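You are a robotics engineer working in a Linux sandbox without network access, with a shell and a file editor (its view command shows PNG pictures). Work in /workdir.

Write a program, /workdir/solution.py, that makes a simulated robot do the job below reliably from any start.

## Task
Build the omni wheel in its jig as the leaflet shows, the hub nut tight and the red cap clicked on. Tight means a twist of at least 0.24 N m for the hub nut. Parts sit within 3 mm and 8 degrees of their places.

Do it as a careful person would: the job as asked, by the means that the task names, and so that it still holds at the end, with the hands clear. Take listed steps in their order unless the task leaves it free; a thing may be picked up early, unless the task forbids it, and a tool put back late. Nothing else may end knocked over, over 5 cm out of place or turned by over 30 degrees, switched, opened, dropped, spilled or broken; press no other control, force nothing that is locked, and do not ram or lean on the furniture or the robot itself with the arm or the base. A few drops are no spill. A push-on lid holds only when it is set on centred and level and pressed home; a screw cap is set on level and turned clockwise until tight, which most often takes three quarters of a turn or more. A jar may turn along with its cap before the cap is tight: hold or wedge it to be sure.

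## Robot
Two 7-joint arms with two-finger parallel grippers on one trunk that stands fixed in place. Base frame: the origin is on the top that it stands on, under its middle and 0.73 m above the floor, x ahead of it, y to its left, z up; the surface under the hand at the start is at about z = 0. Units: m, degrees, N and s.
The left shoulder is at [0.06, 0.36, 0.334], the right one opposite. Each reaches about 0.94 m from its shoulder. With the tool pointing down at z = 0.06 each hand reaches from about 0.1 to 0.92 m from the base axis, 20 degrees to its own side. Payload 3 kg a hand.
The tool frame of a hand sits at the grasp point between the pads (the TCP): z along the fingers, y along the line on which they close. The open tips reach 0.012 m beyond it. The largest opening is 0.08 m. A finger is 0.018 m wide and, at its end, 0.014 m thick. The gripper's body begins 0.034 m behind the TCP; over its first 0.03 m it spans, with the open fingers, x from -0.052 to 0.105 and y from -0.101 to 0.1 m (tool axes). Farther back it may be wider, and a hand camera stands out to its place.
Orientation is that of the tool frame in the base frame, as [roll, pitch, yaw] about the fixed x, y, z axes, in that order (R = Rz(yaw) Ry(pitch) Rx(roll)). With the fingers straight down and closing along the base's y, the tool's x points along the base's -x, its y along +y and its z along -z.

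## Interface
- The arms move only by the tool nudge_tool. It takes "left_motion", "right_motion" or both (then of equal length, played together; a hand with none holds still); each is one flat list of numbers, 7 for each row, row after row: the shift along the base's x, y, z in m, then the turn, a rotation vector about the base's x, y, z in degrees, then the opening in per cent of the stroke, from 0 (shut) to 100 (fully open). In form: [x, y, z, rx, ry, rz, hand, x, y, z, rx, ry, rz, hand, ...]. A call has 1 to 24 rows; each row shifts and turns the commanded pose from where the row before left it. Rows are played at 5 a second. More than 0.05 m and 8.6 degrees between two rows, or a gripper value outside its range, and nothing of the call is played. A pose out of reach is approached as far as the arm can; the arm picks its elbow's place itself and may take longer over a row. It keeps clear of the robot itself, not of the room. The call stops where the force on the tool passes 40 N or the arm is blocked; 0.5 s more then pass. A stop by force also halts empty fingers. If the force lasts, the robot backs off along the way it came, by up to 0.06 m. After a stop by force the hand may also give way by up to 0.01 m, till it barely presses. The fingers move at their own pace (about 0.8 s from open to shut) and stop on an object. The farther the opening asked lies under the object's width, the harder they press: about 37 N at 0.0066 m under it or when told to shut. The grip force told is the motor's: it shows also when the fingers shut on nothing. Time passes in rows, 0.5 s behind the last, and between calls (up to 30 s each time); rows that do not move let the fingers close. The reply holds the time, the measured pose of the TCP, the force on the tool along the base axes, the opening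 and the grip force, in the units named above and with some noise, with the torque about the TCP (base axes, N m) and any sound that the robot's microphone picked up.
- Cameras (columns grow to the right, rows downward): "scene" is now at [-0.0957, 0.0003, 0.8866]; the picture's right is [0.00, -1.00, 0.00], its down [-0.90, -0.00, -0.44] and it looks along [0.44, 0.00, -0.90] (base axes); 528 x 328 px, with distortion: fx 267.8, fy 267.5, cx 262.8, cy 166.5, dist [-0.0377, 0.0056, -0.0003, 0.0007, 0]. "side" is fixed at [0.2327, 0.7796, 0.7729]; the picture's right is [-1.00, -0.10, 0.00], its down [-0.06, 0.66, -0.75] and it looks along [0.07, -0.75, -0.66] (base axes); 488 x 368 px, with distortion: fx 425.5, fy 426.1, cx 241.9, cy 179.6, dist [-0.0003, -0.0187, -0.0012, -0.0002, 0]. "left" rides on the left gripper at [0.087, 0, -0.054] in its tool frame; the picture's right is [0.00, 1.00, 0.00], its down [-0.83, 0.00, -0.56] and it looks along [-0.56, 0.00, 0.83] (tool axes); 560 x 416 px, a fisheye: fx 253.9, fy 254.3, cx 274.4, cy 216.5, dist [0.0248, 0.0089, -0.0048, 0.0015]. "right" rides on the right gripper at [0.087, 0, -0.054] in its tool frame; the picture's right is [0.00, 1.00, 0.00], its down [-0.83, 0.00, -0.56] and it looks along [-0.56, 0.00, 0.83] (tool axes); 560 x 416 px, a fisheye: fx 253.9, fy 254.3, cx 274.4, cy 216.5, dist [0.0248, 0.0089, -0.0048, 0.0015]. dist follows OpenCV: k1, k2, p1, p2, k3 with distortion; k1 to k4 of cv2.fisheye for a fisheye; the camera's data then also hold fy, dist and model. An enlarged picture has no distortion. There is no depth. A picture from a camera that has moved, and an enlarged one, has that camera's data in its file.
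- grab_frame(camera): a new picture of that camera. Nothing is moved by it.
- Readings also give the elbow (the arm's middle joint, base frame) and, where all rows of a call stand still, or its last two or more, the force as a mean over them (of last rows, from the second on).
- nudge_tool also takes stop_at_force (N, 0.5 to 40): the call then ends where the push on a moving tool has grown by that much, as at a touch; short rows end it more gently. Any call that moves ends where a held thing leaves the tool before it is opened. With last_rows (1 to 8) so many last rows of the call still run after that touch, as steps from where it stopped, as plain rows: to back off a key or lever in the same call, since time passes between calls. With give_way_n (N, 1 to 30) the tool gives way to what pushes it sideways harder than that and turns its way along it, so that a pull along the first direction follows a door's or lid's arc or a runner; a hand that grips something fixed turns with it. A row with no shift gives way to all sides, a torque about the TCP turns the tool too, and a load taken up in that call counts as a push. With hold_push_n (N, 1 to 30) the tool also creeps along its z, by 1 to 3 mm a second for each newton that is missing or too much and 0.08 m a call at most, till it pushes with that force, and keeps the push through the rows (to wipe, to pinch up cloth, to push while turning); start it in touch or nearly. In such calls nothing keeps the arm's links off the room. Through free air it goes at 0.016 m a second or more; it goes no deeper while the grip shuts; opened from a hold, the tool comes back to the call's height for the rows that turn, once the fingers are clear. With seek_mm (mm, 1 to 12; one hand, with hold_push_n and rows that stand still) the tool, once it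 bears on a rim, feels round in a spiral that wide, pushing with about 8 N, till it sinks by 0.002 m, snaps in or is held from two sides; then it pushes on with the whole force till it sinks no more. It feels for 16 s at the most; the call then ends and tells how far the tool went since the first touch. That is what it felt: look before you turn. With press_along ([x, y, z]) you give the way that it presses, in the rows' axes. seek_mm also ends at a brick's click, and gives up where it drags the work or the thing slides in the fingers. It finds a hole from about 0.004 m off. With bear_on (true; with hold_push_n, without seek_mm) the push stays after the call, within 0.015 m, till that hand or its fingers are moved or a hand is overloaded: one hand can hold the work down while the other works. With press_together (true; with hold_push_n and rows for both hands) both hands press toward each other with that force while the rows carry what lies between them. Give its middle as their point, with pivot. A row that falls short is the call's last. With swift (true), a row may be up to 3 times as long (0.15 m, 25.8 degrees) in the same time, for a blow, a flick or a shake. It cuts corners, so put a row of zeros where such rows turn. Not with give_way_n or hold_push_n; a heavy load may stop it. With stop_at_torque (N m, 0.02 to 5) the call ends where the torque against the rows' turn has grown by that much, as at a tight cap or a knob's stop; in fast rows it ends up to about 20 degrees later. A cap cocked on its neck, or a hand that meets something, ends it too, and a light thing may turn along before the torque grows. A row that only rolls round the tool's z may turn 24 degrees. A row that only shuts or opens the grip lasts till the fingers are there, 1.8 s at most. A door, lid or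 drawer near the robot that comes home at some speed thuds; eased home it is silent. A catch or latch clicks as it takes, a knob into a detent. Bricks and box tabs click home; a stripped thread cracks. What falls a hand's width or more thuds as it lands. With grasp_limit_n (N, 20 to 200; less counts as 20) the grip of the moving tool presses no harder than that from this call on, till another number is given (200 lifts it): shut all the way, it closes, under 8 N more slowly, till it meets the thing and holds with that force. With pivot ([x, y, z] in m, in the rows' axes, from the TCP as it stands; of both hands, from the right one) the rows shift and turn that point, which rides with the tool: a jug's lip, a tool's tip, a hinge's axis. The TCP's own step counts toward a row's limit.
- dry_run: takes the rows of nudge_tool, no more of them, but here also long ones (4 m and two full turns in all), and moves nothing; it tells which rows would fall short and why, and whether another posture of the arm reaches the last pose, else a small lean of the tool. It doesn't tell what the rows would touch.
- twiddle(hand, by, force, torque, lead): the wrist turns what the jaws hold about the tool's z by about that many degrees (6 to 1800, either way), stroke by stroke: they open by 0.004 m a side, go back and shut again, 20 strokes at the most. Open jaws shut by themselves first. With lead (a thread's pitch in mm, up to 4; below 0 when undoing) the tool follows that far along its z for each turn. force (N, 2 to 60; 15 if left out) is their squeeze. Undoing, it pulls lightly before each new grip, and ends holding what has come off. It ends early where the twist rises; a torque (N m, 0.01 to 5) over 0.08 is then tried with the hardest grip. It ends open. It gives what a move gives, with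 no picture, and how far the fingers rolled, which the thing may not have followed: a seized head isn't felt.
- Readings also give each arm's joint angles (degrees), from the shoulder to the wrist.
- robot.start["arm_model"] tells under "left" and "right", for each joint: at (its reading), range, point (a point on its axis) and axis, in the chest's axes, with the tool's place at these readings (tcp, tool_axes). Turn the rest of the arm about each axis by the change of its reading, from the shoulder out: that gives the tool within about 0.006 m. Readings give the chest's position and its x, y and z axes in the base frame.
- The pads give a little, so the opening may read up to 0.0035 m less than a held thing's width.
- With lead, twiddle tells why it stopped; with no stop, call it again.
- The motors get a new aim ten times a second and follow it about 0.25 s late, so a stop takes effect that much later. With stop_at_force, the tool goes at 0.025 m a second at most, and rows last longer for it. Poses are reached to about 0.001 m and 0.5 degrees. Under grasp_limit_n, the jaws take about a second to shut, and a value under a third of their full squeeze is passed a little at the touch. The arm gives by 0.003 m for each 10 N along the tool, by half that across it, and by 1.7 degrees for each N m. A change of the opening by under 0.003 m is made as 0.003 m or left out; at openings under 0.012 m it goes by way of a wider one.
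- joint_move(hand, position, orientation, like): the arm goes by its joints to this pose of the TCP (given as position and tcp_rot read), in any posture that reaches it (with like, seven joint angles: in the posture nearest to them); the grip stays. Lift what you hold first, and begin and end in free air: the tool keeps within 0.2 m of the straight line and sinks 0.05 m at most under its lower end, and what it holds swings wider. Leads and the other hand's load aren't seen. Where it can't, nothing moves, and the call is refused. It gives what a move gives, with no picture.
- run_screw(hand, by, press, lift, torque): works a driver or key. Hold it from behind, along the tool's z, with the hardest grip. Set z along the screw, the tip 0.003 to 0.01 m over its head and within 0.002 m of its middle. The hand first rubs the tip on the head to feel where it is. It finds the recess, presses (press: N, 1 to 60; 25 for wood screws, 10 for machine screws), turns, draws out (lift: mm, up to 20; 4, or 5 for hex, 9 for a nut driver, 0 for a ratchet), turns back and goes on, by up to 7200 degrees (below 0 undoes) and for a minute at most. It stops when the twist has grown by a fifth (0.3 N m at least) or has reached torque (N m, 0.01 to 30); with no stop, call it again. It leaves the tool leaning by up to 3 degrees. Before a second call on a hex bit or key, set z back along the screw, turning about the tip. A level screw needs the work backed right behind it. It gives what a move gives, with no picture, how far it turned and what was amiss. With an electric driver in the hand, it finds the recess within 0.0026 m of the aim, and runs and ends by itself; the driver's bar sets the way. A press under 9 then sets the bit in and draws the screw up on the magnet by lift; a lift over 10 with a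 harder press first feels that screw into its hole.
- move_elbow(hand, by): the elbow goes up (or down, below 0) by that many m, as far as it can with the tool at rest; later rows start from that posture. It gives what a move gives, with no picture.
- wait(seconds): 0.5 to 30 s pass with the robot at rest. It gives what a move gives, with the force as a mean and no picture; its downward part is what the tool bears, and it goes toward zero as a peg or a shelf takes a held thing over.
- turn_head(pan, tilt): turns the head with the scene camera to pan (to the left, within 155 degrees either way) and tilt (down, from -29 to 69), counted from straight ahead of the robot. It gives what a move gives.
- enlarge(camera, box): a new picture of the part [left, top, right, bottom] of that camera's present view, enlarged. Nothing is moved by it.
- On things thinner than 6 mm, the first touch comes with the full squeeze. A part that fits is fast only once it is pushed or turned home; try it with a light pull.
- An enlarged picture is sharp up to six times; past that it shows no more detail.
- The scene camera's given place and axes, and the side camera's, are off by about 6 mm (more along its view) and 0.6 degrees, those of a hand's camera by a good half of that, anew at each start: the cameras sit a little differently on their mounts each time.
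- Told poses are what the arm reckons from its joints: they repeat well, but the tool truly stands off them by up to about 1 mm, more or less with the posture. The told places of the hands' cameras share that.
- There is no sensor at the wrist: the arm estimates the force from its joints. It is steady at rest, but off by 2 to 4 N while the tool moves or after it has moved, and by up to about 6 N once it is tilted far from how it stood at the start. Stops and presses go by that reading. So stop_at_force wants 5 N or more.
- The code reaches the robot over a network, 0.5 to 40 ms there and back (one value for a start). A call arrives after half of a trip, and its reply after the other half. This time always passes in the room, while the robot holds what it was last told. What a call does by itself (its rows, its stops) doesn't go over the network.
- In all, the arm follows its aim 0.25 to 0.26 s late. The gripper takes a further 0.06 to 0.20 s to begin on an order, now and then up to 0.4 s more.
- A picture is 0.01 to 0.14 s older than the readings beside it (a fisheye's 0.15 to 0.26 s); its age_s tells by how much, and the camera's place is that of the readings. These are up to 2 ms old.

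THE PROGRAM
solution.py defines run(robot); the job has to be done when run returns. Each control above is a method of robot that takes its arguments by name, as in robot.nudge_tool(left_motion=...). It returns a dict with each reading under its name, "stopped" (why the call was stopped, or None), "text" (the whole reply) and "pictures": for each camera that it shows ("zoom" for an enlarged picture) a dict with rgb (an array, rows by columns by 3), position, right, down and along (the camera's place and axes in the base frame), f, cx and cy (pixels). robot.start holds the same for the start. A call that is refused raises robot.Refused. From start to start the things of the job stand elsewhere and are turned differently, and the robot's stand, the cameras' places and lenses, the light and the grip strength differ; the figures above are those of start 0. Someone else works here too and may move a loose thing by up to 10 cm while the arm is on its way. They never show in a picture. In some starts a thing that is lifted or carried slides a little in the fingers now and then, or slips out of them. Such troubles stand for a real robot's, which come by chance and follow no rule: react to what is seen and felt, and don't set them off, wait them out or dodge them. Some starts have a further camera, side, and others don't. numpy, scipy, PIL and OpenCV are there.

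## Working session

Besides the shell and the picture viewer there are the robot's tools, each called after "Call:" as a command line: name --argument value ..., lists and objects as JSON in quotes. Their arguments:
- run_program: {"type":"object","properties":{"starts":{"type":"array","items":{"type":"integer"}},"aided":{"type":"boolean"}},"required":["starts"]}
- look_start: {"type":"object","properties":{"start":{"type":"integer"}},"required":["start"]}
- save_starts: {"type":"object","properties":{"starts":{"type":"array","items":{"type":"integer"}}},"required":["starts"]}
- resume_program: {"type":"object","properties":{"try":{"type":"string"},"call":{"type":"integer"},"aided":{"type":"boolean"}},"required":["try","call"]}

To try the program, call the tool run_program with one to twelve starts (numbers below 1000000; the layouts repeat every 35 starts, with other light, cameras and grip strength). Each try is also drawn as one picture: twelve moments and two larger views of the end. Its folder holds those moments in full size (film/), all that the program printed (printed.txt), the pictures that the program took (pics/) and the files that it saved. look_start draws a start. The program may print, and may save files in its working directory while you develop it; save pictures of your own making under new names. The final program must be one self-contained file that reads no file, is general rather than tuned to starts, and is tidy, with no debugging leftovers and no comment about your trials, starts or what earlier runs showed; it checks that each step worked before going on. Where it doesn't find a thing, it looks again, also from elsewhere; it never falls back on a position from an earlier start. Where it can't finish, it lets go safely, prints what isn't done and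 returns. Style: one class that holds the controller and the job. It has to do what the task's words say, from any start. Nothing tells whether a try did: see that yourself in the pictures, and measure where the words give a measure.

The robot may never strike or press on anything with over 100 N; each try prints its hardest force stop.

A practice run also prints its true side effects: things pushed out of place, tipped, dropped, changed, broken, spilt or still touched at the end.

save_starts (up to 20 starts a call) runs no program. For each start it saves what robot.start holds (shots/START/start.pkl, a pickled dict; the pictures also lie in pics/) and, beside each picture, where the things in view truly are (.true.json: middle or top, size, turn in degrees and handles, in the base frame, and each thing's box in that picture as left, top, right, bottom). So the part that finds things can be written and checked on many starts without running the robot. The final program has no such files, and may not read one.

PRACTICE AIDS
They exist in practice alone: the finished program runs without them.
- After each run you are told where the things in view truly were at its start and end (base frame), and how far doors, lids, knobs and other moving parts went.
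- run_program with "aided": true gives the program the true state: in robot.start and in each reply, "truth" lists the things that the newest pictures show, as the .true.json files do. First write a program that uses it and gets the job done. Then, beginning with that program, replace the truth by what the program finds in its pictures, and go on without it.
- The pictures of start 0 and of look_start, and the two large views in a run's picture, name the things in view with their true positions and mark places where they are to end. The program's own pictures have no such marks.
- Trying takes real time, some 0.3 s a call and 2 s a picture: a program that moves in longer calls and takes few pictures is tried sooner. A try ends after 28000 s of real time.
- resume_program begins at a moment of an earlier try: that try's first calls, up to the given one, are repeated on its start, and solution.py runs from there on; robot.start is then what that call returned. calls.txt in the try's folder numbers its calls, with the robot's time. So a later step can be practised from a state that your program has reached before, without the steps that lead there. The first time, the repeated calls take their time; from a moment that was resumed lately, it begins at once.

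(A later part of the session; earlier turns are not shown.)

```bash
cd /workdir && cat src/f_job.py | head -420
```

```text
# ------------------------------------------------------------------ the job

class WheelBuilder:
    """Finds the parts and puts them together in the jig, each with the hand that reaches it best.
    A step that cannot be done raises RuntimeError."""

    def __init__(self, robot):
        self.robot, self.state, self.settled = robot, robot.start, True
        self.random = np.random.default_rng(0)
        self.things, self.steps = make_things(), make_steps()
        self.scene_error = pose()
        self.barred, self.ground, self.clicks = [], [], 0
        self.arms = {}
        if robot.start["time"] > 0: return  #DBG
        for hand in HANDS:
            lens = robot.start["pictures"][hand]
            self.arms[hand] = Record(lens=lens, mount=inverse(self.tool(hand)) @ told_camera(lens), twist=np.zeros(6),
                                     aim=self.tool(hand), opening=STROKE, load=None)

    def log(self, *words):  #DBG
        def show(w):  #DBG
            if isinstance(w, np.ndarray) and w.shape == (4, 4):  #DBG
                e = Rotation.from_matrix(w[:3, :3]).as_euler("xyz", degrees=True)  #DBG
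                return "(%.1f %.1f %.1f | %.1f %.1f %.1f)" % (*(w[:3, 3] / MM), *e)  #DBG
            if isinstance(w, np.ndarray):  #DBG
                return "[" + " ".join(("%.1f" % x).replace(".0", "") for x in w.ravel()) + "]"  #DBG
            return "%.2f" % w if isinstance(w, (float, np.floating)) else str(w)  #DBG
        with open("log.txt", "a") as f:  #DBG
            print("%6.1f" % self.state["time"], *map(show, words), file=f)  #DBG

    def dump(self, k):  #DBG
        import pickle  #DBG
        self.act("wait", seconds=0.5); self.log("dump", k)  #DBG
        pickle.dump(dict(k=k, arms=self.arms, scene_error=self.scene_error, ground=self.ground, things={t.name: (t.pose, t.slot, t.fixed) for t in self.things.values()}), open("state_%.1f.pkl" % self.state["time"], "wb"))  #DBG

    def resume(self):  #DBG
        import pickle, glob  #DBG
        if self.arms: return 0  #DBG
        d = pickle.load(open(sorted(glob.glob("/workdir/runs/*/state_%.1f.pkl" % self.state["time"]))[-1], "rb"))  #DBG
        self.arms, self.scene_error, self.ground = d["arms"], d["scene_error"], d["ground"]  #DBG
        for n, (p, s, f) in d["things"].items(): t = self.things[n]; t.pose, t.slot, t.fixed = p, s, f  #DBG
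        return d["k"] or 1e-9 and -1  #DBG

    def sketch(self, picture, shape, place, others, name):  #DBG
        self.count = getattr(self, "count", 0) + 1  #DBG
        im = np.clip(picture.lens["rgb"][:, :, ::-1] * (120 / max(np.median(picture.lens["rgb"]), 60)), 0, 255).astype(np.uint8).copy()  #DBG
        for p in edges_in(picture, shape, place, others)[0][::2]:  #DBG
            cv2.circle(im, tuple(np.rint(p * 8).astype(int).tolist()), 8, (0, 255, 0), -1, cv2.LINE_AA, 3)  #DBG
        cv2.imwrite("v%03d_%d_%s.jpg" % (self.count, self.state["time"], name.replace(" ", "_")), im)  #DBG

    # -------------------------------------------------------------- readings and moves

    def tool(self, hand):
        axes = Rotation.from_euler("xyz", self.state[hand + "_tcp_rot"], degrees=True)
        return frame(self.state[hand + "_position"], axes.as_matrix())

    def joints(self, hand):
        return np.array(self.state[hand + "_joint angles"])

    def gap(self, hand):
        return self.state[hand + "_finger_gap"]

    def act(self, control, **arguments):
        """Calls one of the robot's controls; tells whether it ran to its end."""
        self.state, self.settled = getattr(self.robot, control)(**arguments), False
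        self.clicks += any(sound in str(self.state.get("heard")) for sound in ("snap", "click"))
        if self.state["stopped"]:  #DBG
            self.log("     stopped:", *[self.tool(h) for h in HANDS if "left the tool" in self.state["stopped"] and self.arms[h].load], str(self.state["stopped"]).replace("the force on the tool changed by as much as was asked; the commanded pose now lies on the row's line, as far along as the tool got", "touch")[:200])  #DBG
        for text in self.state["text"].split("\n"):  #DBG
            if "sound" in text or "heard" in text:  #DBG
                self.log("     SOUND", text, self.state.get("heard"))  #DBG
        return not self.state["stopped"]

    def settle(self):
        if not self.settled:
            self.act("wait", seconds=0.5)
            self.settled = True

    def rows_to(self, hand, goal, pitch):
        arm = self.arms[hand]
        shift = goal[:3, 3] - arm.aim[:3, 3]
        turn = Rotation.from_matrix(goal[:3, :3] @ arm.aim[:3, :3].T).as_rotvec(degrees=True)
        count = int(max(np.linalg.norm(shift) / pitch, np.linalg.norm(turn) / 6)) + 1
        return np.tile(np.r_[shift / count, turn / count, 100 * arm.opening / STROKE], (count, 1))

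    def can_glide(self, hand, goal):
        text = self.robot.dry_run(**{hand + "_motion": self.rows_to(hand, goal, 0.02).ravel().tolist()})["text"]
        if "every row is in reach" not in text:  #DBG
            self.log("     dry run:", text[:300])  #DBG
        return "every row is in reach" in text

    def glide(self, hand, goal, pitch=0.02, **options):
        """Moves the tool along a straight line; tells whether it got to the end."""
        arm, rows = self.arms[hand], self.rows_to(hand, goal, pitch)
        done = all(self.act("nudge_tool", **{hand + "_motion": rows[k:k + 24].ravel().tolist()}, **options)
                   for k in range(0, len(rows), 24))
        here, way = self.tool(hand), unit(goal[:3, 3] - arm.aim[:3, 3])
        give = 0.4 * abs(self.state[hand + "_force"][2]) * done
        arm.aim = goal if done else frame(goal[:3, 3] + way * (way @ (here[:3, 3] - goal[:3, 3])), goal[:3, :3])
        if not is_within(arm.aim, here, spread(3, 3, 4 + give, 3, 3, 3)):
            self.log("     off aim", arm.aim, here, self.state["text"][-200:])  #DBG
            arm.aim, done = here, False
        return done

    def rise(self, hand, height, pitch=0.02):
        return self.glide(hand, raised(self.arms[hand].aim, height), pitch)

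    def set_fingers(self, hand, opening):
        self.arms[hand].opening = opening
        self.glide(hand, self.arms[hand].aim)

    def swing(self, hand, joints):
        """Moves the joints straight to a posture, in pieces; tells whether they got there."""
        start = self.joints(hand)
        count = int(np.abs((joints - start) / [40, 30, 40, 30, 50, 50, 90]).max()) + 1
        for posture in np.linspace(start, joints, count + 1)[1:]:
            tool = forward(hand, posture)[0]
            try:
                done = self.act("joint_move", hand=hand, position=tool[:3, 3].tolist(), like=posture.tolist(),
                                orientation=Rotation.from_matrix(tool[:3, :3]).as_euler("xyz", degrees=True).tolist())
            except self.robot.Refused:
                import sys; self.log("     refused", hand, start, posture, sys.exc_info()[1])  #DBG
                return False
            self.arms[hand].aim = tool if done else self.tool(hand)
            if not done:
                return False
        if np.abs(self.joints(hand) - joints).max() > 10:  #DBG
            self.log("     other posture", hand, joints, self.joints(hand))  #DBG
        return True

    def follow_route(self, hand, joints):
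        """Takes an arm to a posture by a clear way; tells whether it got there."""
        for detour in range(6):
            route = self.route(hand, joints, detour)
            if len(route) and all(self.swing(hand, posture) for posture in route):
                return True
        self.log("     NO WAY", hand, self.joints(hand), joints)  #DBG
        return False

    def park(self, hands=HANDS):
        for hand in hands:
            if np.abs(self.joints(hand) - PARKED).max() > 8 and not self.follow_route(hand, PARKED):
                raise RuntimeError(f"the {hand} arm cannot get out of the way")

    def travel(self, way):
        """Takes a hand to the start of a way, with the other one parked; tells whether it got there."""
        self.park([hand for hand in HANDS if hand != way.hand])
        arrived = self.follow_route(way.hand, way.joints)
        if not arrived:
            self.barred.append((way.hand, way.tool))
        return arrived

    # -------------------------------------------------------------- keeping clear

    def known(self):
        return [thing for thing in self.things.values() if thing.pose is not None]

    def clearance(self, hand, joints, gap, near=None):
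        """For each posture, the room that the arm has from the robot and from all else. When it is
        at work near some things, the fingers and their load may touch these and the table."""
        tool, centres = forward(hand, joints)
        load, tips = self.arms[hand].load, finger_balls(gap)
        if load is not None:
            tips = np.vstack([tips, np.insert(carry(load.pose, load.part.shape.points[::9]), 3, 0, axis=1)])
        balls = np.vstack([hand_balls(), tips])
        points = balls[:, :3] @ np.swapaxes(tool[:, :3, :3], 1, 2) + tool[:, None, :3, 3]
        own = [between_balls(points, balls[:, 3], centres[:, UPPER], RADII[UPPER]),
               (from_trunk(points) - balls[:, 3]).min(1), (from_trunk(centres[:, FAR]) - RADII[FAR]).min(1)]
        points, radii = np.concatenate([centres[:, OUTER], points], 1), np.r_[RADII[OUTER], balls[:, 3]]
        other = HANDS[hand == "left"]
        other_tool, other_centres = forward(other, self.joints(other) if near is None else PARKED)
        own.append(between_balls(points, radii, np.vstack([other_centres, carry(other_tool, [[0, 0, -0.06]])]),
                                 np.r_[RADII, 0.11]) - 0.02)

        def least(distances, may_touch):
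            return (distances - radii)[:, :-len(tips) if may_touch else None].min(1)

        room = [least(points[..., 2] - 0.02, False) if near is None else least(points[..., 2], True)]
        for thing in self.known():
            local = carry(inverse(thing.pose), points)
            if thing.name == "leaflet":
                room.append(least(np.minimum(thing.shape.distance(local) - 0.015, 0.26 - local[..., 1]), False))
            elif (np.linalg.norm(local - thing.shape.middle, axis=-1) - radii).min() < thing.shape.radius + 0.03:
                room.append(least(thing.shape.distance(local), thing.name in (near or ())))
        return np.stack([np.min(own, 0), np.min(room, 0)], 1)

    def route(self, hand, end, detour):
        """The shortest clear way to a posture by way of others; a detour shuns the plainest ways."""
        start, gap = self.joints(hand), self.gap(hand)
        nodes = [start, end, PARKED]
        for posture in (start, end, (start + end) / 2):
            tool = forward(hand, posture)[0]
            for height in (0.11, 0.16, 0.22, 0.3, 0.4):
                choice = postures(hand, raised(tool, height - tool[2, 3])) if height > tool[2, 3] + 0.02 else ()
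                if len(choice):
                    posture = choice[np.abs(choice - posture).sum(1).argmin()]
                    nodes.append(posture)
        count = 25 * (1 + detour)
        mixes = self.random.dirichlet([0.7] * 3, count) @ nodes[:3] + self.random.normal(0, 15, (count, 7))
        nodes = np.vstack([nodes, np.clip(mixes, LOWEST + 5, HIGHEST - 5)])
        clear = self.clearance(hand, nodes, gap)
        usable = (clear > (-4 * MM, 15 * MM)).all(1) | (np.arange(len(nodes)) < 3)
        nodes, clear = nodes[usable], clear[usable]
        lengths = np.linalg.norm((nodes[:, None] - nodes) * [1, 1, 1, 1, 0.6, 0.6, 0.3], axis=2) + 10
        lengths *= self.random.uniform(1, 1 + detour, lengths.shape)
        lengths[0, 1] *= not detour
        checked = set()
        while True:
            before, path = dijkstra(lengths, indices=0, return_predecessors=True)[1], [1]
            while path[0] > 0:
                path.insert(0, before[path[0]])
            if path[0] < 0:
                return []
            legs = [leg for leg in zip(path, path[1:]) if leg not in checked]
            if not legs:
                if len(path) > 2:  #DBG
                    self.log("     via", hand, *[forward(hand, nodes[k])[0] for k in path[1:-1]])  #DBG
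                return nodes[path[1:]]
            a, b = legs[0]
            checked.add((a, b))
            along = np.linspace(nodes[a], nodes[b], int(lengths[a, b] / 2) + 2)
            need = np.minimum((5 * MM, 25 * MM), np.minimum(clear[a], clear[b]) - 2 * MM)
            if (self.clearance(hand, along, gap) < need).any():
                lengths[a, b] = lengths[b, a] = 0

    def reach(self, hand, tool, lift=0.0, gap=STROKE, near=()):
        """The best posture from which a hand can go straight down by lift to a pose, or None."""
        if any(hand == other and is_within(tool, place, spread(*[10] * 6)) for other, place in self.barred):
            return None
        ends = []
        for place in (tool, raised(tool, lift)):
            choice = postures(hand, place)
            choice = choice[awkwardness(choice) < 9]
            if not len(choice):
                return None
            clear = self.clearance(hand, choice, gap, near)
            cost = awkwardness(choice) + 2 * (np.maximum(0, 1 - clear / (15 * MM)) ** 2).sum(1)
            ends.append((choice, np.where((clear > (-14 * MM, 0)).all(1), cost, np.inf)))
        (low, low_cost), (high, high_cost) = ends
        change = np.abs(low[:, None] - high).max(2)
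        cost = (low_cost[:, None] + high_cost) / 2 + (change / 35) ** 3 + np.abs(high - self.joints(hand)).sum(1) / 500
        best = np.unravel_index(cost.argmin(), cost.shape)
        return Record(hand=hand, tool=tool, joints=high[best[1]], cost=cost[best]) if cost[best] < 15 else None

    def best_way(self, hand, part, place, grip, lift, near):
        """The best way for a hand to a grip on a part that is at a place, or None."""
        ways = [self.reach(hand, likeness @ grip.pose, lift, grip.opening, near)
                for likeness in likenesses(part.shape, place)]
        return min(filter(None, ways), key=lambda way: way.cost, default=None)

    def way_to_seat(self, hand, part, grip, step):
        seat = raised(self.things[step.base].pose @ step.seat, part.let_go)
        near = [thing.name for thing in self.known() if thing.fixed]
        return self.best_way(hand, part, seat, grip, part.hover - part.let_go, near)

    def way_to_part(self, hand, part, grip):
        way = self.best_way(hand, part, part.pose, grip, HOVER, [part.name] + ["rack"] * (part.slot is not None))
        if way:
            way.part, way.grip = part, grip
            way.cost += grip.cost
        return way

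    # -------------------------------------------------------------- looking

    def view(self, hand):
        arm = self.arms[hand]
        return make_view(arm.lens, twisted(self.tool(hand) @ arm.mount, arm.twist))

    def enlarge(self, camera, box):
        self.settle()
        data = self.robot.enlarge(camera=camera, box=box.tolist())["pictures"]["zoom"]
        if camera == "scene":
            return make_picture(data, self.scene_error @ told_camera(data))
        picture = make_picture(data, twisted(told_camera(data), self.arms[camera].twist))
        picture.tool = told_camera(data) @ inverse(self.arms[camera].mount)
        return picture

    def blockers(self, hand, name):
        """What may stand between a hand's camera and a thing."""
        tool, load = self.tool(hand), self.arms[hand].load
        others = [(thing.shape, thing.pose) for thing in self.known()
                  if thing.name != name and apart(thing.pose, tool) < 0.13]
        if load is not None and load.part.name != name:
            others.append((load.part.shape, tool @ load.pose))
        return others + [(fingers_shape(self.gap(hand)), tool)]

    def measure(self, hand, thing, prior, span, sigma):
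        """Fits a thing in a close-up of the place where it should be."""
        shape, round_about = self.shape_of(thing), np.r_[np.ones(5), thing.shape.period > 0]
        box = box_round(self.view(hand), carry(prior, shape.points), 4 * MM + span[:3].max())
        if box is None:
            raise RuntimeError(f"the {hand} camera does not face the {thing.name}")
        picture = self.enlarge(hand, box)
        others = self.blockers(hand, thing.name)
        seen = max((fit(picture, shape, prior, share * span * round_about, sigma * round_about, others)
                    for share in (0.3, 1)), key=lambda seen: seen.score)
        seen.picture = picture
        self.log("   see", thing.name, seen.pose, "off", twist_between(prior, seen.pose) / spread(*[1] * 6), "score", seen.score, "cover", seen.cover)  #DBG
        self.sketch(picture, shape, seen.pose, self.blockers(hand, thing.name), thing.name)  #DBG
        import pickle; pickle.dump(dict(name=thing.name, hand=hand, lens=picture.lens, camera=picture.camera, tool=picture.tool, prior=prior, span=span, sigma=sigma, pose=seen.pose, score=seen.score, gap=self.gap(hand), time=self.state["time"], poses={t.name: t.pose for t in self.known()}, slots=[t.name for t in self.things.values() if t.slot is not None], load=self.arms[hand].load and (self.arms[hand].load.part.name, self.arms[hand].load.pose)), open("m%03d.pkl" % self.count, "wb"))  #DBG
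        return seen

    def shape_of(self, thing):
        """What is to be seen of a thing: the rack comes with its rollers."""
        if thing.name != "rack":
            return thing.shape
        rollers = [(part.shape, part.slot) for part in self.things.values() if part.slot is not None]
        return joined([(thing.shape, pose())] + rollers, thing.shape.period)

    def put(self, thing, place):
        """Notes where a thing is; the rollers in the rack go with it."""
        thing.pose = place if thing.pose is None else nearest_likeness(thing.shape, place, thing.pose)
        for part in self.things.values():
            if thing.name == "rack" and part.slot is not None:
                part.pose = thing.pose @ part.slot

    def plan_view(self, camera, view, low, high, tiles, pitch):
        """A plan of the table between two corners, from enlarged tiles of a camera's view."""
        x, y = np.meshgrid(*np.linspace(low, high, 25).T)
        box = box_round(view, np.stack([x.ravel(), y.ravel(), 0 * x.ravel()], 1), 0.01)
        plan = make_plan([self.enlarge(camera, tile) for tile in tiles_of(box, tiles)],
                         low - 0.05, high + (0.25, 0.1), pitch)
        for hand in HANDS:
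            column = np.array([(0, -0.36, 0.03), (0.06, -0.36, 0.03), (0.06, -0.36, 0.12), (0.06, -0.36, 0.22)])
            for centre in np.vstack([column * MIRROR[hand], forward(hand, self.joints(hand))[1]]):
                rule_out(plan, centre + 0.06 * np.vstack([np.eye(3), -np.eye(3)]))
        rule_out(plan, np.array(list(itertools.product((-0.1, 0.06), (-0.03, 0.03), (0, 0.12)))))
        return plan

    def identify(self, plan, wanted, low, high):
        """Looks for things in a plan view, one after the other; tells which of them were not found."""
        for thing in self.known():
            if thing.name not in wanted:
                rule_out(plan, carry(thing.pose, thing.shape.points))
        missing = []
        for thing in (self.things[name] for name in wanted):
            shape = self.shape_of(thing)
            hits = sorted((seen for rest in thing.rests[:None if thing.misses else 1]
                           for seen in hunt(plan, shape, rest, low, high, 5)), key=lambda seen: -seen.score)
            self.log("      hits", thing.name, *["%.2f%s(%.0f %.0f %.0f)" % (s.score, colour_at(plan, shape, s.pose)[0], *(s.pose[:2, 3] / MM), yaw_of(s.pose)) for s in hits[:3]])  #DBG
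            for seen in hits:
                if (seen.score > thing.least and thing.colour in (None, colour_at(plan, shape, seen.pose))
                        and sum(apart(seen.pose, miss) < 0.02 for miss in thing.misses) < 2):
                    self.put(thing, seen.pose)
                    rule_out(plan, carry(thing.pose, shape.points))
                    break
            else:
                missing.append(thing.name)
        cv2.imwrite("plan_%d.jpg" % self.state["time"], np.clip(plan.lens["rgb"][:, :, ::-1] * (0.8 + 0.5 * plan.open[..., None]), 0, 255).astype(np.uint8))  #DBG
        return missing

    def survey(self, wanted):
        """Looks over the whole table with the head's camera; tells what was not found."""
        self.park()
        self.act("turn_head", pan=0, tilt=64)
        self.settle()
        data = self.robot.grab_frame(camera="scene")["pictures"]["scene"]
        view = make_view(data, self.scene_error @ told_camera(data))
        plan = self.plan_view("scene", view, TABLE_LOW, TABLE_HIGH, 3, 1.25 * MM)
        return self.identify(plan, wanted, TABLE_LOW, TABLE_HIGH)

    def look_round(self, wanted):
        """Looks with the hands' cameras where the arms' columns hide the table from the head."""
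        for hand in HANDS:
            y = -0.52 * MIRROR[hand][1]
            way = wanted and self.reach(hand, pose(0.36, y, 0.32, 180) @ DOWN)
            if way and self.travel(way):
                low, high = np.array([-0.08, y - 0.2]), np.array([0.5, y + 0.2])
                wanted = self.identify(self.plan_view(hand, self.view(hand), low, high, 2, MM), wanted, low, high)
        return wanted

    def search_again(self, name):
        """Looks for all the loose things anew, as one of them is not where it was."""
        wanted = [thing.name for thing in self.things.values() if not thing.fixed and thing.slot is None]
        if name in self.survey(wanted) and self.look_round([name]):
            raise RuntimeError(f"the {name} is nowhere to be seen")

    def calibrate(self, hand):
        """Finds how a hand's camera sits on its mount by looking at the jig from all sides;
        returns the jig's pose."""
        arm, jig = self.arms[hand], self.things["jig"]
        away = unit((jig.pose[:3, 3] - SHOULDER * MIRROR[hand])[:2])
        for shift in (0, 0.04, 0.08):
            over = pose(*(jig.pose[:2, 3] + shift * away), 0.14, yaw_of(jig.pose))
            ways = [self.reach(hand, over @ pose(yaw=yaw) @ DOWN) for yaw in range(0, 360, 45)]
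            ways = sorted((way for way in ways if way and way.cost < 6), key=lambda way: way.joints[6])
            if len(ways) >= 4:
                break
        sightings, guess = [], jig.pose
        for k in sorted({round(share * (len(ways) - 1)) for share in np.linspace(0, 1, 4) if ways}):
            if not self.travel(ways[k]):
                continue
            doubt = 14 if sightings else 28
            seen = self.measure(hand, jig, guess, spread(doubt, doubt, 6, 0, 0, 3), spread(20, 20, 6, 1, 1, 3))
            if seen.score > 0.4:
                sightings.append((seen.picture.camera, inverse(seen.picture.camera) @ seen.pose, seen.information))
                guess = pose(*seen.pose[:2, 3], 0, yaw_of(seen.pose))
        if len(sightings) < 2:
            raise RuntimeError("the jig was not seen from near by")
        arm.twist, place = solve_mount(sightings, guess)
        self.log("calibrated", hand, arm.twist / spread(*[1] * 6), place)  #DBG
        return place

    def take_stock(self):
        """Finds all the things, and sets the head's camera right by what the hands see of the jig."""
        missing = self.survey([name for name in self.things if name not in ROLLERS])
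        for name in ("leaflet", "jig"):
            if name in missing:
                raise RuntimeError(f"the {name} is nowhere to be seen")
            self.things[name].fixed = True
        for hand in HANDS:
            correction = self.calibrate(hand) @ inverse(self.things["jig"].pose)
            self.scene_error = correction @ self.scene_error
            for thing in self.known():
                thing.pose = correction @ thing.pose
        self.look_round(missing)
        self.ground = [thing.pose[:2, 3] for thing in self.known()] + [(0.06, -0.36), (0.06, 0.36)]

    # -------------------------------------------------------------- picking
```

```bash
cd /workdir && cat src/f_job.py | sed -n 420,720p
```

```text
    def choose(self, step):
        """The best way to a part for this step: with a grip that leads on to its seat, or else with a mover."""
        parts = [self.things[name] for name in step.parts if not self.things[name].fixed]
        for part in parts:
            if part.pose is None:
                self.search_again(part.name if part.slot is None else "rack")
        ways = []
        for hand, grip in itertools.product(HANDS, parts[0].grips):
            onward = self.way_to_seat(hand, parts[0], grip, step)
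            for way in filter(None, [self.way_to_part(hand, part, grip) for part in parts if onward]):
                way.cost, way.is_final = way.cost + onward.cost, True
                ways.append(way)
        if not any(way.cost < 7 for way in ways):
            for way in filter(None, itertools.starmap(self.way_to_part, itertools.product(HANDS, parts, parts[0].movers))):
                way.cost, way.is_final = way.cost + 5, False
                ways.append(way)
        if not ways:
            raise RuntimeError("no hand reaches the part")
        return min(ways, key=lambda way: way.cost)

    def spot(self, hand, part):
        """Measures a part on the table from above; tells whether it is there."""
        span = spread(12, 12, 0, 0, 0, 8)
        for thing in ([] if part.slot is None else [self.things["rack"]]) + [part]:
            seen = self.measure(hand, thing, thing.pose, span, spread(10, 10, 0.5, 0.1, 0.1, 8))
            if seen.score < 0.45:
                thing.misses.append(thing.pose)
                if len(thing.misses) > 1:
                    thing.slot = None
                self.search_again(thing.name)
                return False
            self.put(thing, seen.pose)
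            span = spread(2, 2, 0, 0, 0, 2)
        return True

    def pick(self, way):
        """Takes a part from the table; tells whether it is in the hand."""
        hand, part, grip, arm = way.hand, way.part, way.grip, self.arms[way.hand]
        self.log("pick", part.name, hand, way.tool, way.joints, way.cost)  #DBG
        if not self.travel(way):
            return False
        self.set_fingers(hand, grip.opening)
        if not self.spot(hand, part):
            return False
        place = nearest_likeness(part.shape, part.pose, way.tool @ inverse(grip.pose))
        tool = place @ grip.pose
        if not self.reach(hand, tool, HOVER, grip.opening, [part.name] + ["rack"] * (part.slot is not None)):
            return False
        self.glide(hand, raised(tool, HOVER))
        if not (self.can_glide(hand, tool) and self.glide(hand, tool, stop_at_force=9)):
            self.barred.append((hand, tool))
            self.glide(hand, raised(tool, HOVER))
            return False
        seen = self.measure(hand, part, place, spread(4, 4, 0, 0, 0, 4), spread(4, 4, 0.5, 0.1, 0.1, 4))
        if seen.score > 0.4:
            centred = frame(np.r_[(seen.pose @ grip.pose)[:2, 3], tool[2, 3]], (seen.pose @ grip.pose)[:3, :3])
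            if not is_within(centred, self.tool(hand), spread(1, 0.7, 5, 5, 5, 1.5)):
                self.glide(hand, centred, stop_at_force=9)
            self.set_fingers(hand, 0)
            self.log("   gap", self.gap(hand) / MM, self.state[hand + "_gripper_force"])  #DBG
            if -4.5 * MM < self.gap(hand) - grip.width < 2.5 * MM:
                arm.load = Record(part=part, grip=grip, pose=inverse(grip.pose), gap=self.gap(hand))
                part.pose = part.slot = None
                self.rise(hand, 10 * MM, 3 * MM)
                self.rise(hand, HOVER - 10 * MM)
                return self.is_holding(hand)
            self.set_fingers(hand, grip.opening)
        self.glide(hand, raised(tool, HOVER))
        return False

    def is_holding(self, hand):
        arm = self.arms[hand]
        if arm.load is not None and self.gap(hand) < arm.load.gap - 6 * MM:
            self.log("LOST", arm.load.part.name, self.tool(hand)); self.robot.grab_frame(camera=hand)  #DBG
            arm.load.part.misses.append(pose(x=9))
            arm.load = None
        return arm.load is not None

    def free_places(self, part, near):
        """Places among the things on the table where a part would lie clear of all, the best first."""
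        x, y = np.meshgrid(np.arange(0.16, 0.62, 0.02), np.arange(-0.5, 0.51, 0.02))
        spots = np.stack([x.ravel(), y.ravel(), 0 * x.ravel()], 1)
        room = np.min([from_trunk(spots) - 0.05] + [thing.shape.distance(carry(inverse(thing.pose), spots))
                                                    - 0.05 * (thing.name == "leaflet") for thing in self.known()], 0)
        merit = np.minimum(room - part.shape.radius, 0.05) - 0.08 * np.linalg.norm(spots - near, axis=1)
        outline_of_table = cv2.convexHull(np.array(self.ground, np.float32))
        return [pose(*spots[k, :2]) @ part.rests[0] for k in np.argsort(-merit) if room[k] > part.shape.radius + 0.012
                and cv2.pointPolygonTest(outline_of_table, spots[k, :2], True) > 0]

    def set_down(self, hand):
        """Lays the part in the hand where it can be taken with a proper grip."""
        load = self.arms[hand].load
        part = load.part
        for place, yaw in itertools.product(self.free_places(part, self.tool(hand)[:3, 3])[::3], (0, 45)):
            place = place @ pose(yaw=yaw)
            way = self.best_way(hand, part, place, load.grip, HOVER, ())
            again = [self.best_way(other, part, place, part.grips[0], HOVER, ()) for other in HANDS] if way else ()
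            if way and way.cost < 4 and any(other and other.cost < 2 for other in again):
                break
        else:
            raise RuntimeError(f"there is no free place for the {part.name}")
        self.log("set down", part.name, place, way.joints, way.cost)  #DBG
        if not self.travel(way):
            return self.set_down(hand)
        if self.is_holding(hand):
            self.glide(hand, raised(way.tool, 15 * MM), stop_at_force=9)
            self.glide(hand, raised(way.tool, -1 * MM), 2 * MM, stop_at_force=6)
            self.let_go(hand)
            part.pose = pose(*part.pose[:2, 3], 0, yaw_of(part.pose)) @ part.rests[0]
            self.glide(hand, raised(way.tool, HOVER))

    # -------------------------------------------------------------- fitting

    def look_at_load(self, hand):
        """Measures how the part sits in the hand; tells whether it was made out there."""
        if not self.is_holding(hand):
            return False
        load = self.arms[hand].load
        sway = 0 if load.part.name in ROLLERS else 12
        seen = self.measure(hand, load.part, self.tool(hand) @ load.pose,
                            spread(10, 1.5, 10, 0, sway, 0), spread(10, 1.5, 10, 1, sway, 2))
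        if seen.score > 0.5:
            load.pose = inverse(seen.picture.tool) @ seen.pose
        return seen.score > 0.5

    def look_at_seat(self, hand, step):
        """Measures the thing that takes the part in the hand; returns the part's pose on it."""
        load, base = self.arms[hand].load, self.things[step.base]
        seen = self.measure(hand, base, base.pose, spread(3, 3, 0, 0, 0, 2), spread(2, 2, 0.3, 0.2, 0.2, 2))
        if seen.score > 0.4:
            base.pose = seen.pose
        return nearest_likeness(load.part.shape, base.pose @ step.seat, self.tool(hand) @ load.pose)

    def lower(self, hand, seat, depth):
        """Feeds the part in the hand down to a height over its seat, pecking round about where it
        meets an edge; tells whether it got there."""
        load = self.arms[hand].load

        def height():
            return (self.tool(hand) @ load.pose)[2, 3] - seat[2, 3]

        self.glide(hand, raised(seat, height()) @ inverse(load.pose))
        self.glide(hand, raised(seat, load.part.entry + 3 * MM) @ inverse(load.pose), stop_at_force=9)
        target = seat
        for peck in range(8):
            self.glide(hand, raised(target, depth - 1.5 * MM) @ inverse(load.pose), 2 * MM, stop_at_force=7)
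            self.log("   peck", peck, "height", height() / MM, "err", ((self.tool(hand) @ load.pose)[:2, 3] - seat[:2, 3]) / MM, np.array(self.state[hand + "_force"]))  #DBG
            if not self.is_holding(hand) or height() > depth + 1.5 * MM and not self.look_at_load(hand):
                return False
            if height() < depth + 1.5 * MM:
                return True
            target = pose(*(0.45 * MM * np.sqrt(peck) * spin(2, 137.5 * peck)[:2, 0])) @ seat
            self.rise(hand, 2 * MM)
            self.glide(hand, raised(target, height()) @ inverse(load.pose))
        return False

    def let_go(self, hand):
        arm = self.arms[hand]
        part = arm.load.part
        part.pose = self.tool(hand) @ arm.load.pose
        self.set_fingers(hand, arm.load.grip.opening)
        arm.load = None

    def is_seated(self, hand, part, seat):
        seen = self.measure(hand, part, seat, spread(3, 3, 4, 0, 0, 4), spread(3, 3, 3, 3, 3 * (part.name not in ROLLERS), 4))
        if seen.score > 0.4 and is_within(seat, seen.pose, spread(2.2, 2.2, 2.2, 5, 5, 5)):
            part.pose = pose(*seen.pose[:2, 3], seat[2, 3], yaw_of(seen.pose))
            return True
        return False

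    def bring_to_seat(self, hand, step):
        """Lowers the part in the hand onto its seat; returns that, or None if it does not get there."""
        load = self.arms[hand].load
        part, is_fastener = load.part, load.part.name in ("nut", "cap")
        way = self.way_to_seat(hand, part, load.grip, step)
        self.log("fit", part.name, hand, way.tool, way.joints, way.cost)  #DBG
        if not (way and self.travel(way)):
            return None
        leeway = spread(2, 2, 6, 2, 2, 9) if is_fastener else spread(8, 2, 12, 3, 8, 9)
        for attempt in range(3):
            if not (self.look_at_load(hand) and is_within(inverse(load.grip.pose), load.pose, leeway)):
                return None
            seat = self.look_at_seat(hand, step)
            if self.lower(hand, seat, part.entry if is_fastener else part.let_go):
                return seat
            self.rise(hand, seat[2, 3] + part.hover - (self.tool(hand) @ load.pose)[2, 3])
        return None

    def fit_part(self, hand, step):
        """Sets the part in the hand on its seat; tells whether it is there."""
        arm = self.arms[hand]
        part, seat = arm.load.part, self.bring_to_seat(hand, step)
        if seat is None:
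            if self.is_holding(hand):
                self.set_down(hand)
            return False
        goal = seat @ inverse(arm.load.pose)
        if part.name == "nut":
            self.screw_on(hand, goal)
        elif part.name == "cap":
            self.press_on(hand, goal)
        else:
            self.let_go(hand)
        self.glide(hand, raised(goal, part.let_go + 50 * MM))
        if not self.is_seated(hand, part, seat):
            self.log("NOT SEATED")  #DBG
            part.pose = seat  #DBG
        part.fixed = True
        return True

    def twist_felt(self, hand):
        self.act("wait", seconds=0.5)
        return self.state[hand + "_ft_torque"][2]

    def tighten(self, hand, tool):
        """Turns the nut on with a hard grip, a little at a time; returns the highest twist that it bore."""
        opening, twists = self.arms[hand].opening, []
        self.glide(hand, tool @ pose(yaw=-40))
        idle = np.mean([self.twist_felt(hand) for _ in range(3)])
        self.set_fingers(hand, 0)
        while len(twists) < 30 and max(twists, default=0) < TIGHT:
            self.glide(hand, self.arms[hand].aim @ pose(yaw=3))
            twists.append(self.twist_felt(hand) - idle)
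        self.log("      twists", np.array(twists) * 100)  #DBG
        self.set_fingers(hand, opening)
        self.glide(hand, tool)
        return max(twists)

    def screw_on(self, hand, goal):
        """Runs the nut down the stud, watching how far it has come, and tightens it."""
        arm = self.arms[hand]
        nut, seat = arm.load.part, goal @ arm.load.pose
        self.glide(hand, raised(goal, nut.entry - 4 * MM), MM, stop_at_force=5)
        height = self.tool(hand)[2, 3] - goal[2, 3]
        self.log("   touch at", height / MM, np.array(self.state[hand + "_force"]))  #DBG
        arm.opening, arm.load = arm.load.grip.opening, None
        for _ in range(8):
            runs_freely = self.act("twiddle", hand=hand, by=720, force=20, torque=0.1, lead=1.5)
            arm.aim = self.tool(hand)
            self.log("   twiddle", arm.aim, self.state["fingers rolled"], self.state["strokes"])  #DBG
            seen = self.measure(hand, nut, raised(seat, max(height - 2 * MM, 0)), spread(2, 2, 4), spread(2, 2, 4, 1, 1))
            if seen.score < 0.4:
                return
            height = seen.pose[2, 3] - seat[2, 3]
            self.glide(hand, raised(goal, height))
            if not runs_freely and height < 1.5 * MM:
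                twist = self.tighten(hand, goal)
                if twist > TIGHT_ENOUGH:
                    print(f"The nut bears a twist of {twist:.2f} N m.")
                    return
        raise RuntimeError("the nut does not come tight")

    def press_on(self, hand, goal):
        """Presses the cap home: in the grip, and then with the shut fingers if it has not clicked."""
        cap, clicks = self.arms[hand].load.part, self.clicks
        top = carry(goal @ self.arms[hand].load.pose, [0, 0, cap.shape.points[:, 2].max()])
        self.glide(hand, raised(goal, -10 * MM), MM)
        self.log("   press", (self.tool(hand)[2, 3] - goal[2, 3]) / MM, np.array(self.state[hand + "_force"]))  #DBG
        self.glide(hand, goal)
        self.let_go(hand)
        if self.clicks == clicks:
            on_top = frame(top + (0, 0, 12 * MM), goal[:3, :3])
            self.glide(hand, raised(on_top, 15 * MM))
            self.set_fingers(hand, 0)
            self.glide(hand, raised(on_top, -11 * MM), MM)
            self.log("   press again", (self.tool(hand)[2, 3] - on_top[2, 3]) / MM, np.array(self.state[hand + "_force"]))  #DBG
            self.glide(hand, raised(on_top, 15 * MM))
            self.set_fingers(hand, cap.grips[0].opening)

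    def do_step(self, step):
        self.log("STEP", step.title)  #DBG
        for attempt in range(8):
            way = self.choose(step)
            if not self.pick(way):
                continue
            if not way.is_final:
                self.set_down(way.hand)
            elif self.fit_part(way.hand, step):
                return
        raise RuntimeError("all tries failed")

    def build(self):
        done = 0
        try:
            first = self.resume()  #DBG
            if first: self.take_stock = lambda: 0  #DBG
            self.take_stock()
            for done, step in enumerate(self.steps):
                if done < first: continue  #DBG
                self.dump(done)  #DBG
                self.do_step(step)
            self.park()
            print("The wheel is built.")
        except (RuntimeError, self.robot.Refused) as trouble:
            self.log("FAILED", trouble)  #DBG
            print(f"Stopped: {trouble}. Not done: {', '.join(step.title for step in self.steps[done:])}.")


def run(robot):
    WheelBuilder(robot).build()
```

```bash
cd /workdir && cat src/e_parts.py src/a_geom.py
```

```text
# ------------------------------------------------------------------ the parts and how to hold them

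HANDS = ("left", "right")
STROKE = 80 * MM
HOVER = 60 * MM
TABLE_LOW, TABLE_HIGH = np.array([-0.06, -0.62]), np.array([0.85, 0.7])
LEANS = (0, -20, 20, 32, 45, 56, 64)
TIGHT, TIGHT_ENOUGH = 0.38, 0.3  # N m: the twist to give the nut, and the least to make do with
ROLLERS = [f"roller {k + 1}" for k in range(8)]


def make_grip(tips, width, opening, turn=0, lean=0, out=0):
    """A way to hold a part, with the fingertips at a height on it: the tool's pose in the
    part's frame, and the fingers' gap on the part and round it."""
    height = tips + 12 * np.cos(lean * DEG) + 9 * abs(np.sin(lean * DEG))
    return Record(pose=pose(yaw=turn) @ pose(out * MM, 0, height * MM) @ DOWN @ pose(pitch=lean),
                  width=width * MM, opening=opening * MM, cost=abs(lean) / 20)


def make_thing(name, shape, colour=None, least=0.55, **more):
    """Something on the table; least is the score that it takes to believe a sighting of it."""
    return Record(name=name, shape=shape, colour=colour, least=least, pose=None, slot=None, fixed=False,
                  rests=[pose()], misses=[], **more)


def make_part(name, shape, colour, grips, movers, hover, entry, let_go=0.0):
    """A part of the wheel. The grips are those to fit it with; the movers only fetch it from a tight
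    corner. Over its seat it is checked at the height hover, may first touch at entry, and is freed at let_go."""
    return make_thing(name, shape, colour, grips=grips, movers=movers,
                      hover=hover * MM, entry=entry * MM, let_go=let_go * MM)


def make_plate(colour, kind, height):
    """A carrier or a cover whose seat is at this height on the hub. The palm has to stay over the stud."""
    tips, width, opening = (11.5, 32, 52) if kind == "cover" else (3, 58, 74)
    return make_part(f"{colour} {kind}", plate_shape(45 * (colour == "yellow"), kind == "cover"), colour,
                     [make_grip(tips, width, opening)],
                     [make_grip(2, 41, 60, turn=45, lean=lean, out=48.8) for lean in LEANS],
                     hover=137 - height, entry=80 - height, let_go=max(0.0, 49.5 - tips - height))


def make_things():
    """All the things by name, in the order in which they are best told apart."""
    things = [make_thing("leaflet", leaflet_shape(), least=0.45), make_thing("jig", jig_shape()),
              make_thing("rack", rack_shape(), least=0.5),
              make_plate("blue", "cover", 25.5), make_plate("yellow", "cover", 61.5),
              make_plate("blue", "carrier", 10), make_plate("yellow", "carrier", 46),
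              make_part("cap", cap_shape(), "red", [make_grip(3, 26, 46)],
                        [make_grip(2 + max(lean - 45, 0) / 3, 26, 44, lean=lean) for lean in LEANS], hover=40, entry=8),
              make_part("hub", hub_shape(), "grey", [make_grip(56, 16, 46, lean=lean) for lean in (0, -20, 20)],
                        [make_grip(50, 16, 40, lean=lean) for lean in (-35, 35, 50, 65)], hover=35, entry=8),
              make_part("nut", nut_shape(), "grey", [make_grip(2, 35, 56)],
                        [make_grip(2, 35, 52, lean=lean) for lean in LEANS]
                        + [make_grip(14, 16, 34, lean=lean) for lean in LEANS[-2:]], hover=50, entry=10)]
    for name, (y, x) in zip(ROLLERS, itertools.product((-38, 38), (-78, -26, 26, 78))):
        things.append(make_part(name, roller_shape(), "grey", [make_grip(3.5, 38.6, 48, lean=lean) for lean in LEANS],
                                [make_grip(-6, 24, 36, turn=90, lean=lean) for lean in LEANS],
                                hover=80, entry=12))
        things[-1].slot, things[-1].rests = pose(x * MM, y * MM, 19.8 * MM), [pose(z=12 * MM)]
    things = {thing.name: thing for thing in things}
    things["hub"].rests.append(pose(x=-0.04, z=19.2 * MM, pitch=98.1))
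    return things


def make_steps():
    """The leaflet's steps in order: the parts that may serve, the thing that takes them, and their seat on it."""
    steps = [("hub", ["hub"], "jig", pose(z=8 * MM))]
    for colour, turn, height in (("blue", 0, 10), ("yellow", 45, 46)):
        carrier, cover = colour + " carrier", colour + " cover"
        steps.append((carrier, [carrier], "hub", pose(z=height * MM, yaw=turn)))
        steps += [(f"roller {k + 1} of the {carrier}", ROLLERS, carrier, pose(yaw=90 * k) @ pose(42 * MM, 0, 12.5 * MM))
                  for k in range(4)]
        steps.append((cover, [cover], "hub", pose(z=(height + 15.5) * MM, yaw=turn)))
    steps += [("nut", ["nut"], "hub", pose(z=82 * MM)), ("cap", ["cap"], "nut", pose(z=13 * MM))]
    return [Record(title=title, parts=parts, base=base, seat=seat) for title, parts, base, seat in steps]


def likenesses(shape, place):
    """The poses in which a shape fills the same room."""
    return [place @ pose(yaw=yaw) for yaw in range(0, 360, shape.period or 15)]


def nearest_likeness(shape, place, other):
    if not shape.period:
        return place @ pose(yaw=yaw_of(inverse(place) @ other))
    return min(likenesses(shape, place), key=lambda T: np.linalg.norm(twist_between(T, other)[3:]))


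def is_within(A, B, limits):
    return (np.abs(twist_between(A, B)) <= limits).all()
"""Builds the omni wheel of the leaflet in its jig.

Lengths are in metres and angles in degrees, except that shapes are drawn in millimetres.
A pose is a 4 x 4 matrix; a twist is a shift and a rotation vector (in radians) in one array.
"""
import itertools
from types import SimpleNamespace as Record

import cv2
import numpy as np
from scipy.optimize import least_squares
from scipy.sparse.csgraph import dijkstra
from scipy.spatial.transform import Rotation

MM = 0.001
DEG = np.pi / 180


# ------------------------------------------------------------------ poses

def spin(axis, degrees):
    """Rotation matrices about the x (0), y (1) or z (2) axis."""
    angle = np.radians(np.asarray(degrees, float))
    i, j = (axis + 1) % 3, (axis + 2) % 3
    out = np.zeros(angle.shape + (3, 3))
    out[..., axis, axis] = 1
    out[..., i, i] = out[..., j, j] = np.cos(angle)
    out[..., j, i] = np.sin(angle)
    out[..., i, j] = -np.sin(angle)
    return out


def pose(x=0.0, y=0.0, z=0.0, yaw=0.0, pitch=0.0, roll=0.0):
    return frame((x, y, z), spin(2, yaw) @ spin(1, pitch) @ spin(0, roll))


def frame(origin, axes):
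    out = np.eye(4)
    out[:3, :3], out[:3, 3] = axes, origin
    return out


def inverse(T):
    return frame(-T[:3, :3].T @ T[:3, 3], T[:3, :3].T)


def carry(T, points):
    return np.asarray(points) @ T[:3, :3].T + T[:3, 3]


def twisted(T, twist):
    """The pose T after a twist in its own axes."""
    return T @ frame(twist[:3], Rotation.from_rotvec(twist[3:]).as_matrix())


def twist_between(A, B):
    step = inverse(A) @ B
    return np.r_[step[:3, 3], Rotation.from_matrix(step[:3, :3]).as_rotvec()]


def raised(T, height):
    return pose(z=height) @ T


def yaw_of(T):
    return np.degrees(np.arctan2(T[1, 0], T[0, 0]))


def tilt_of(T):
    return np.degrees(np.arccos(np.clip(T[2, 2], -1, 1)))


def apart(A, B):
    """The distance between two poses as seen from above."""
    return np.hypot(*(A[:2, 3] - B[:2, 3]))


def spread(x=0.0, y=0.0, z=0.0, roll=0.0, pitch=0.0, yaw=0.0):
    """A size for each part of a twist, from millimetres and degrees."""
    return np.array([x * MM, y * MM, z * MM, roll * DEG, pitch * DEG, yaw * DEG])


def unit(vectors):
    return vectors / (np.linalg.norm(vectors, axis=-1, keepdims=True) + 1e-12)
```

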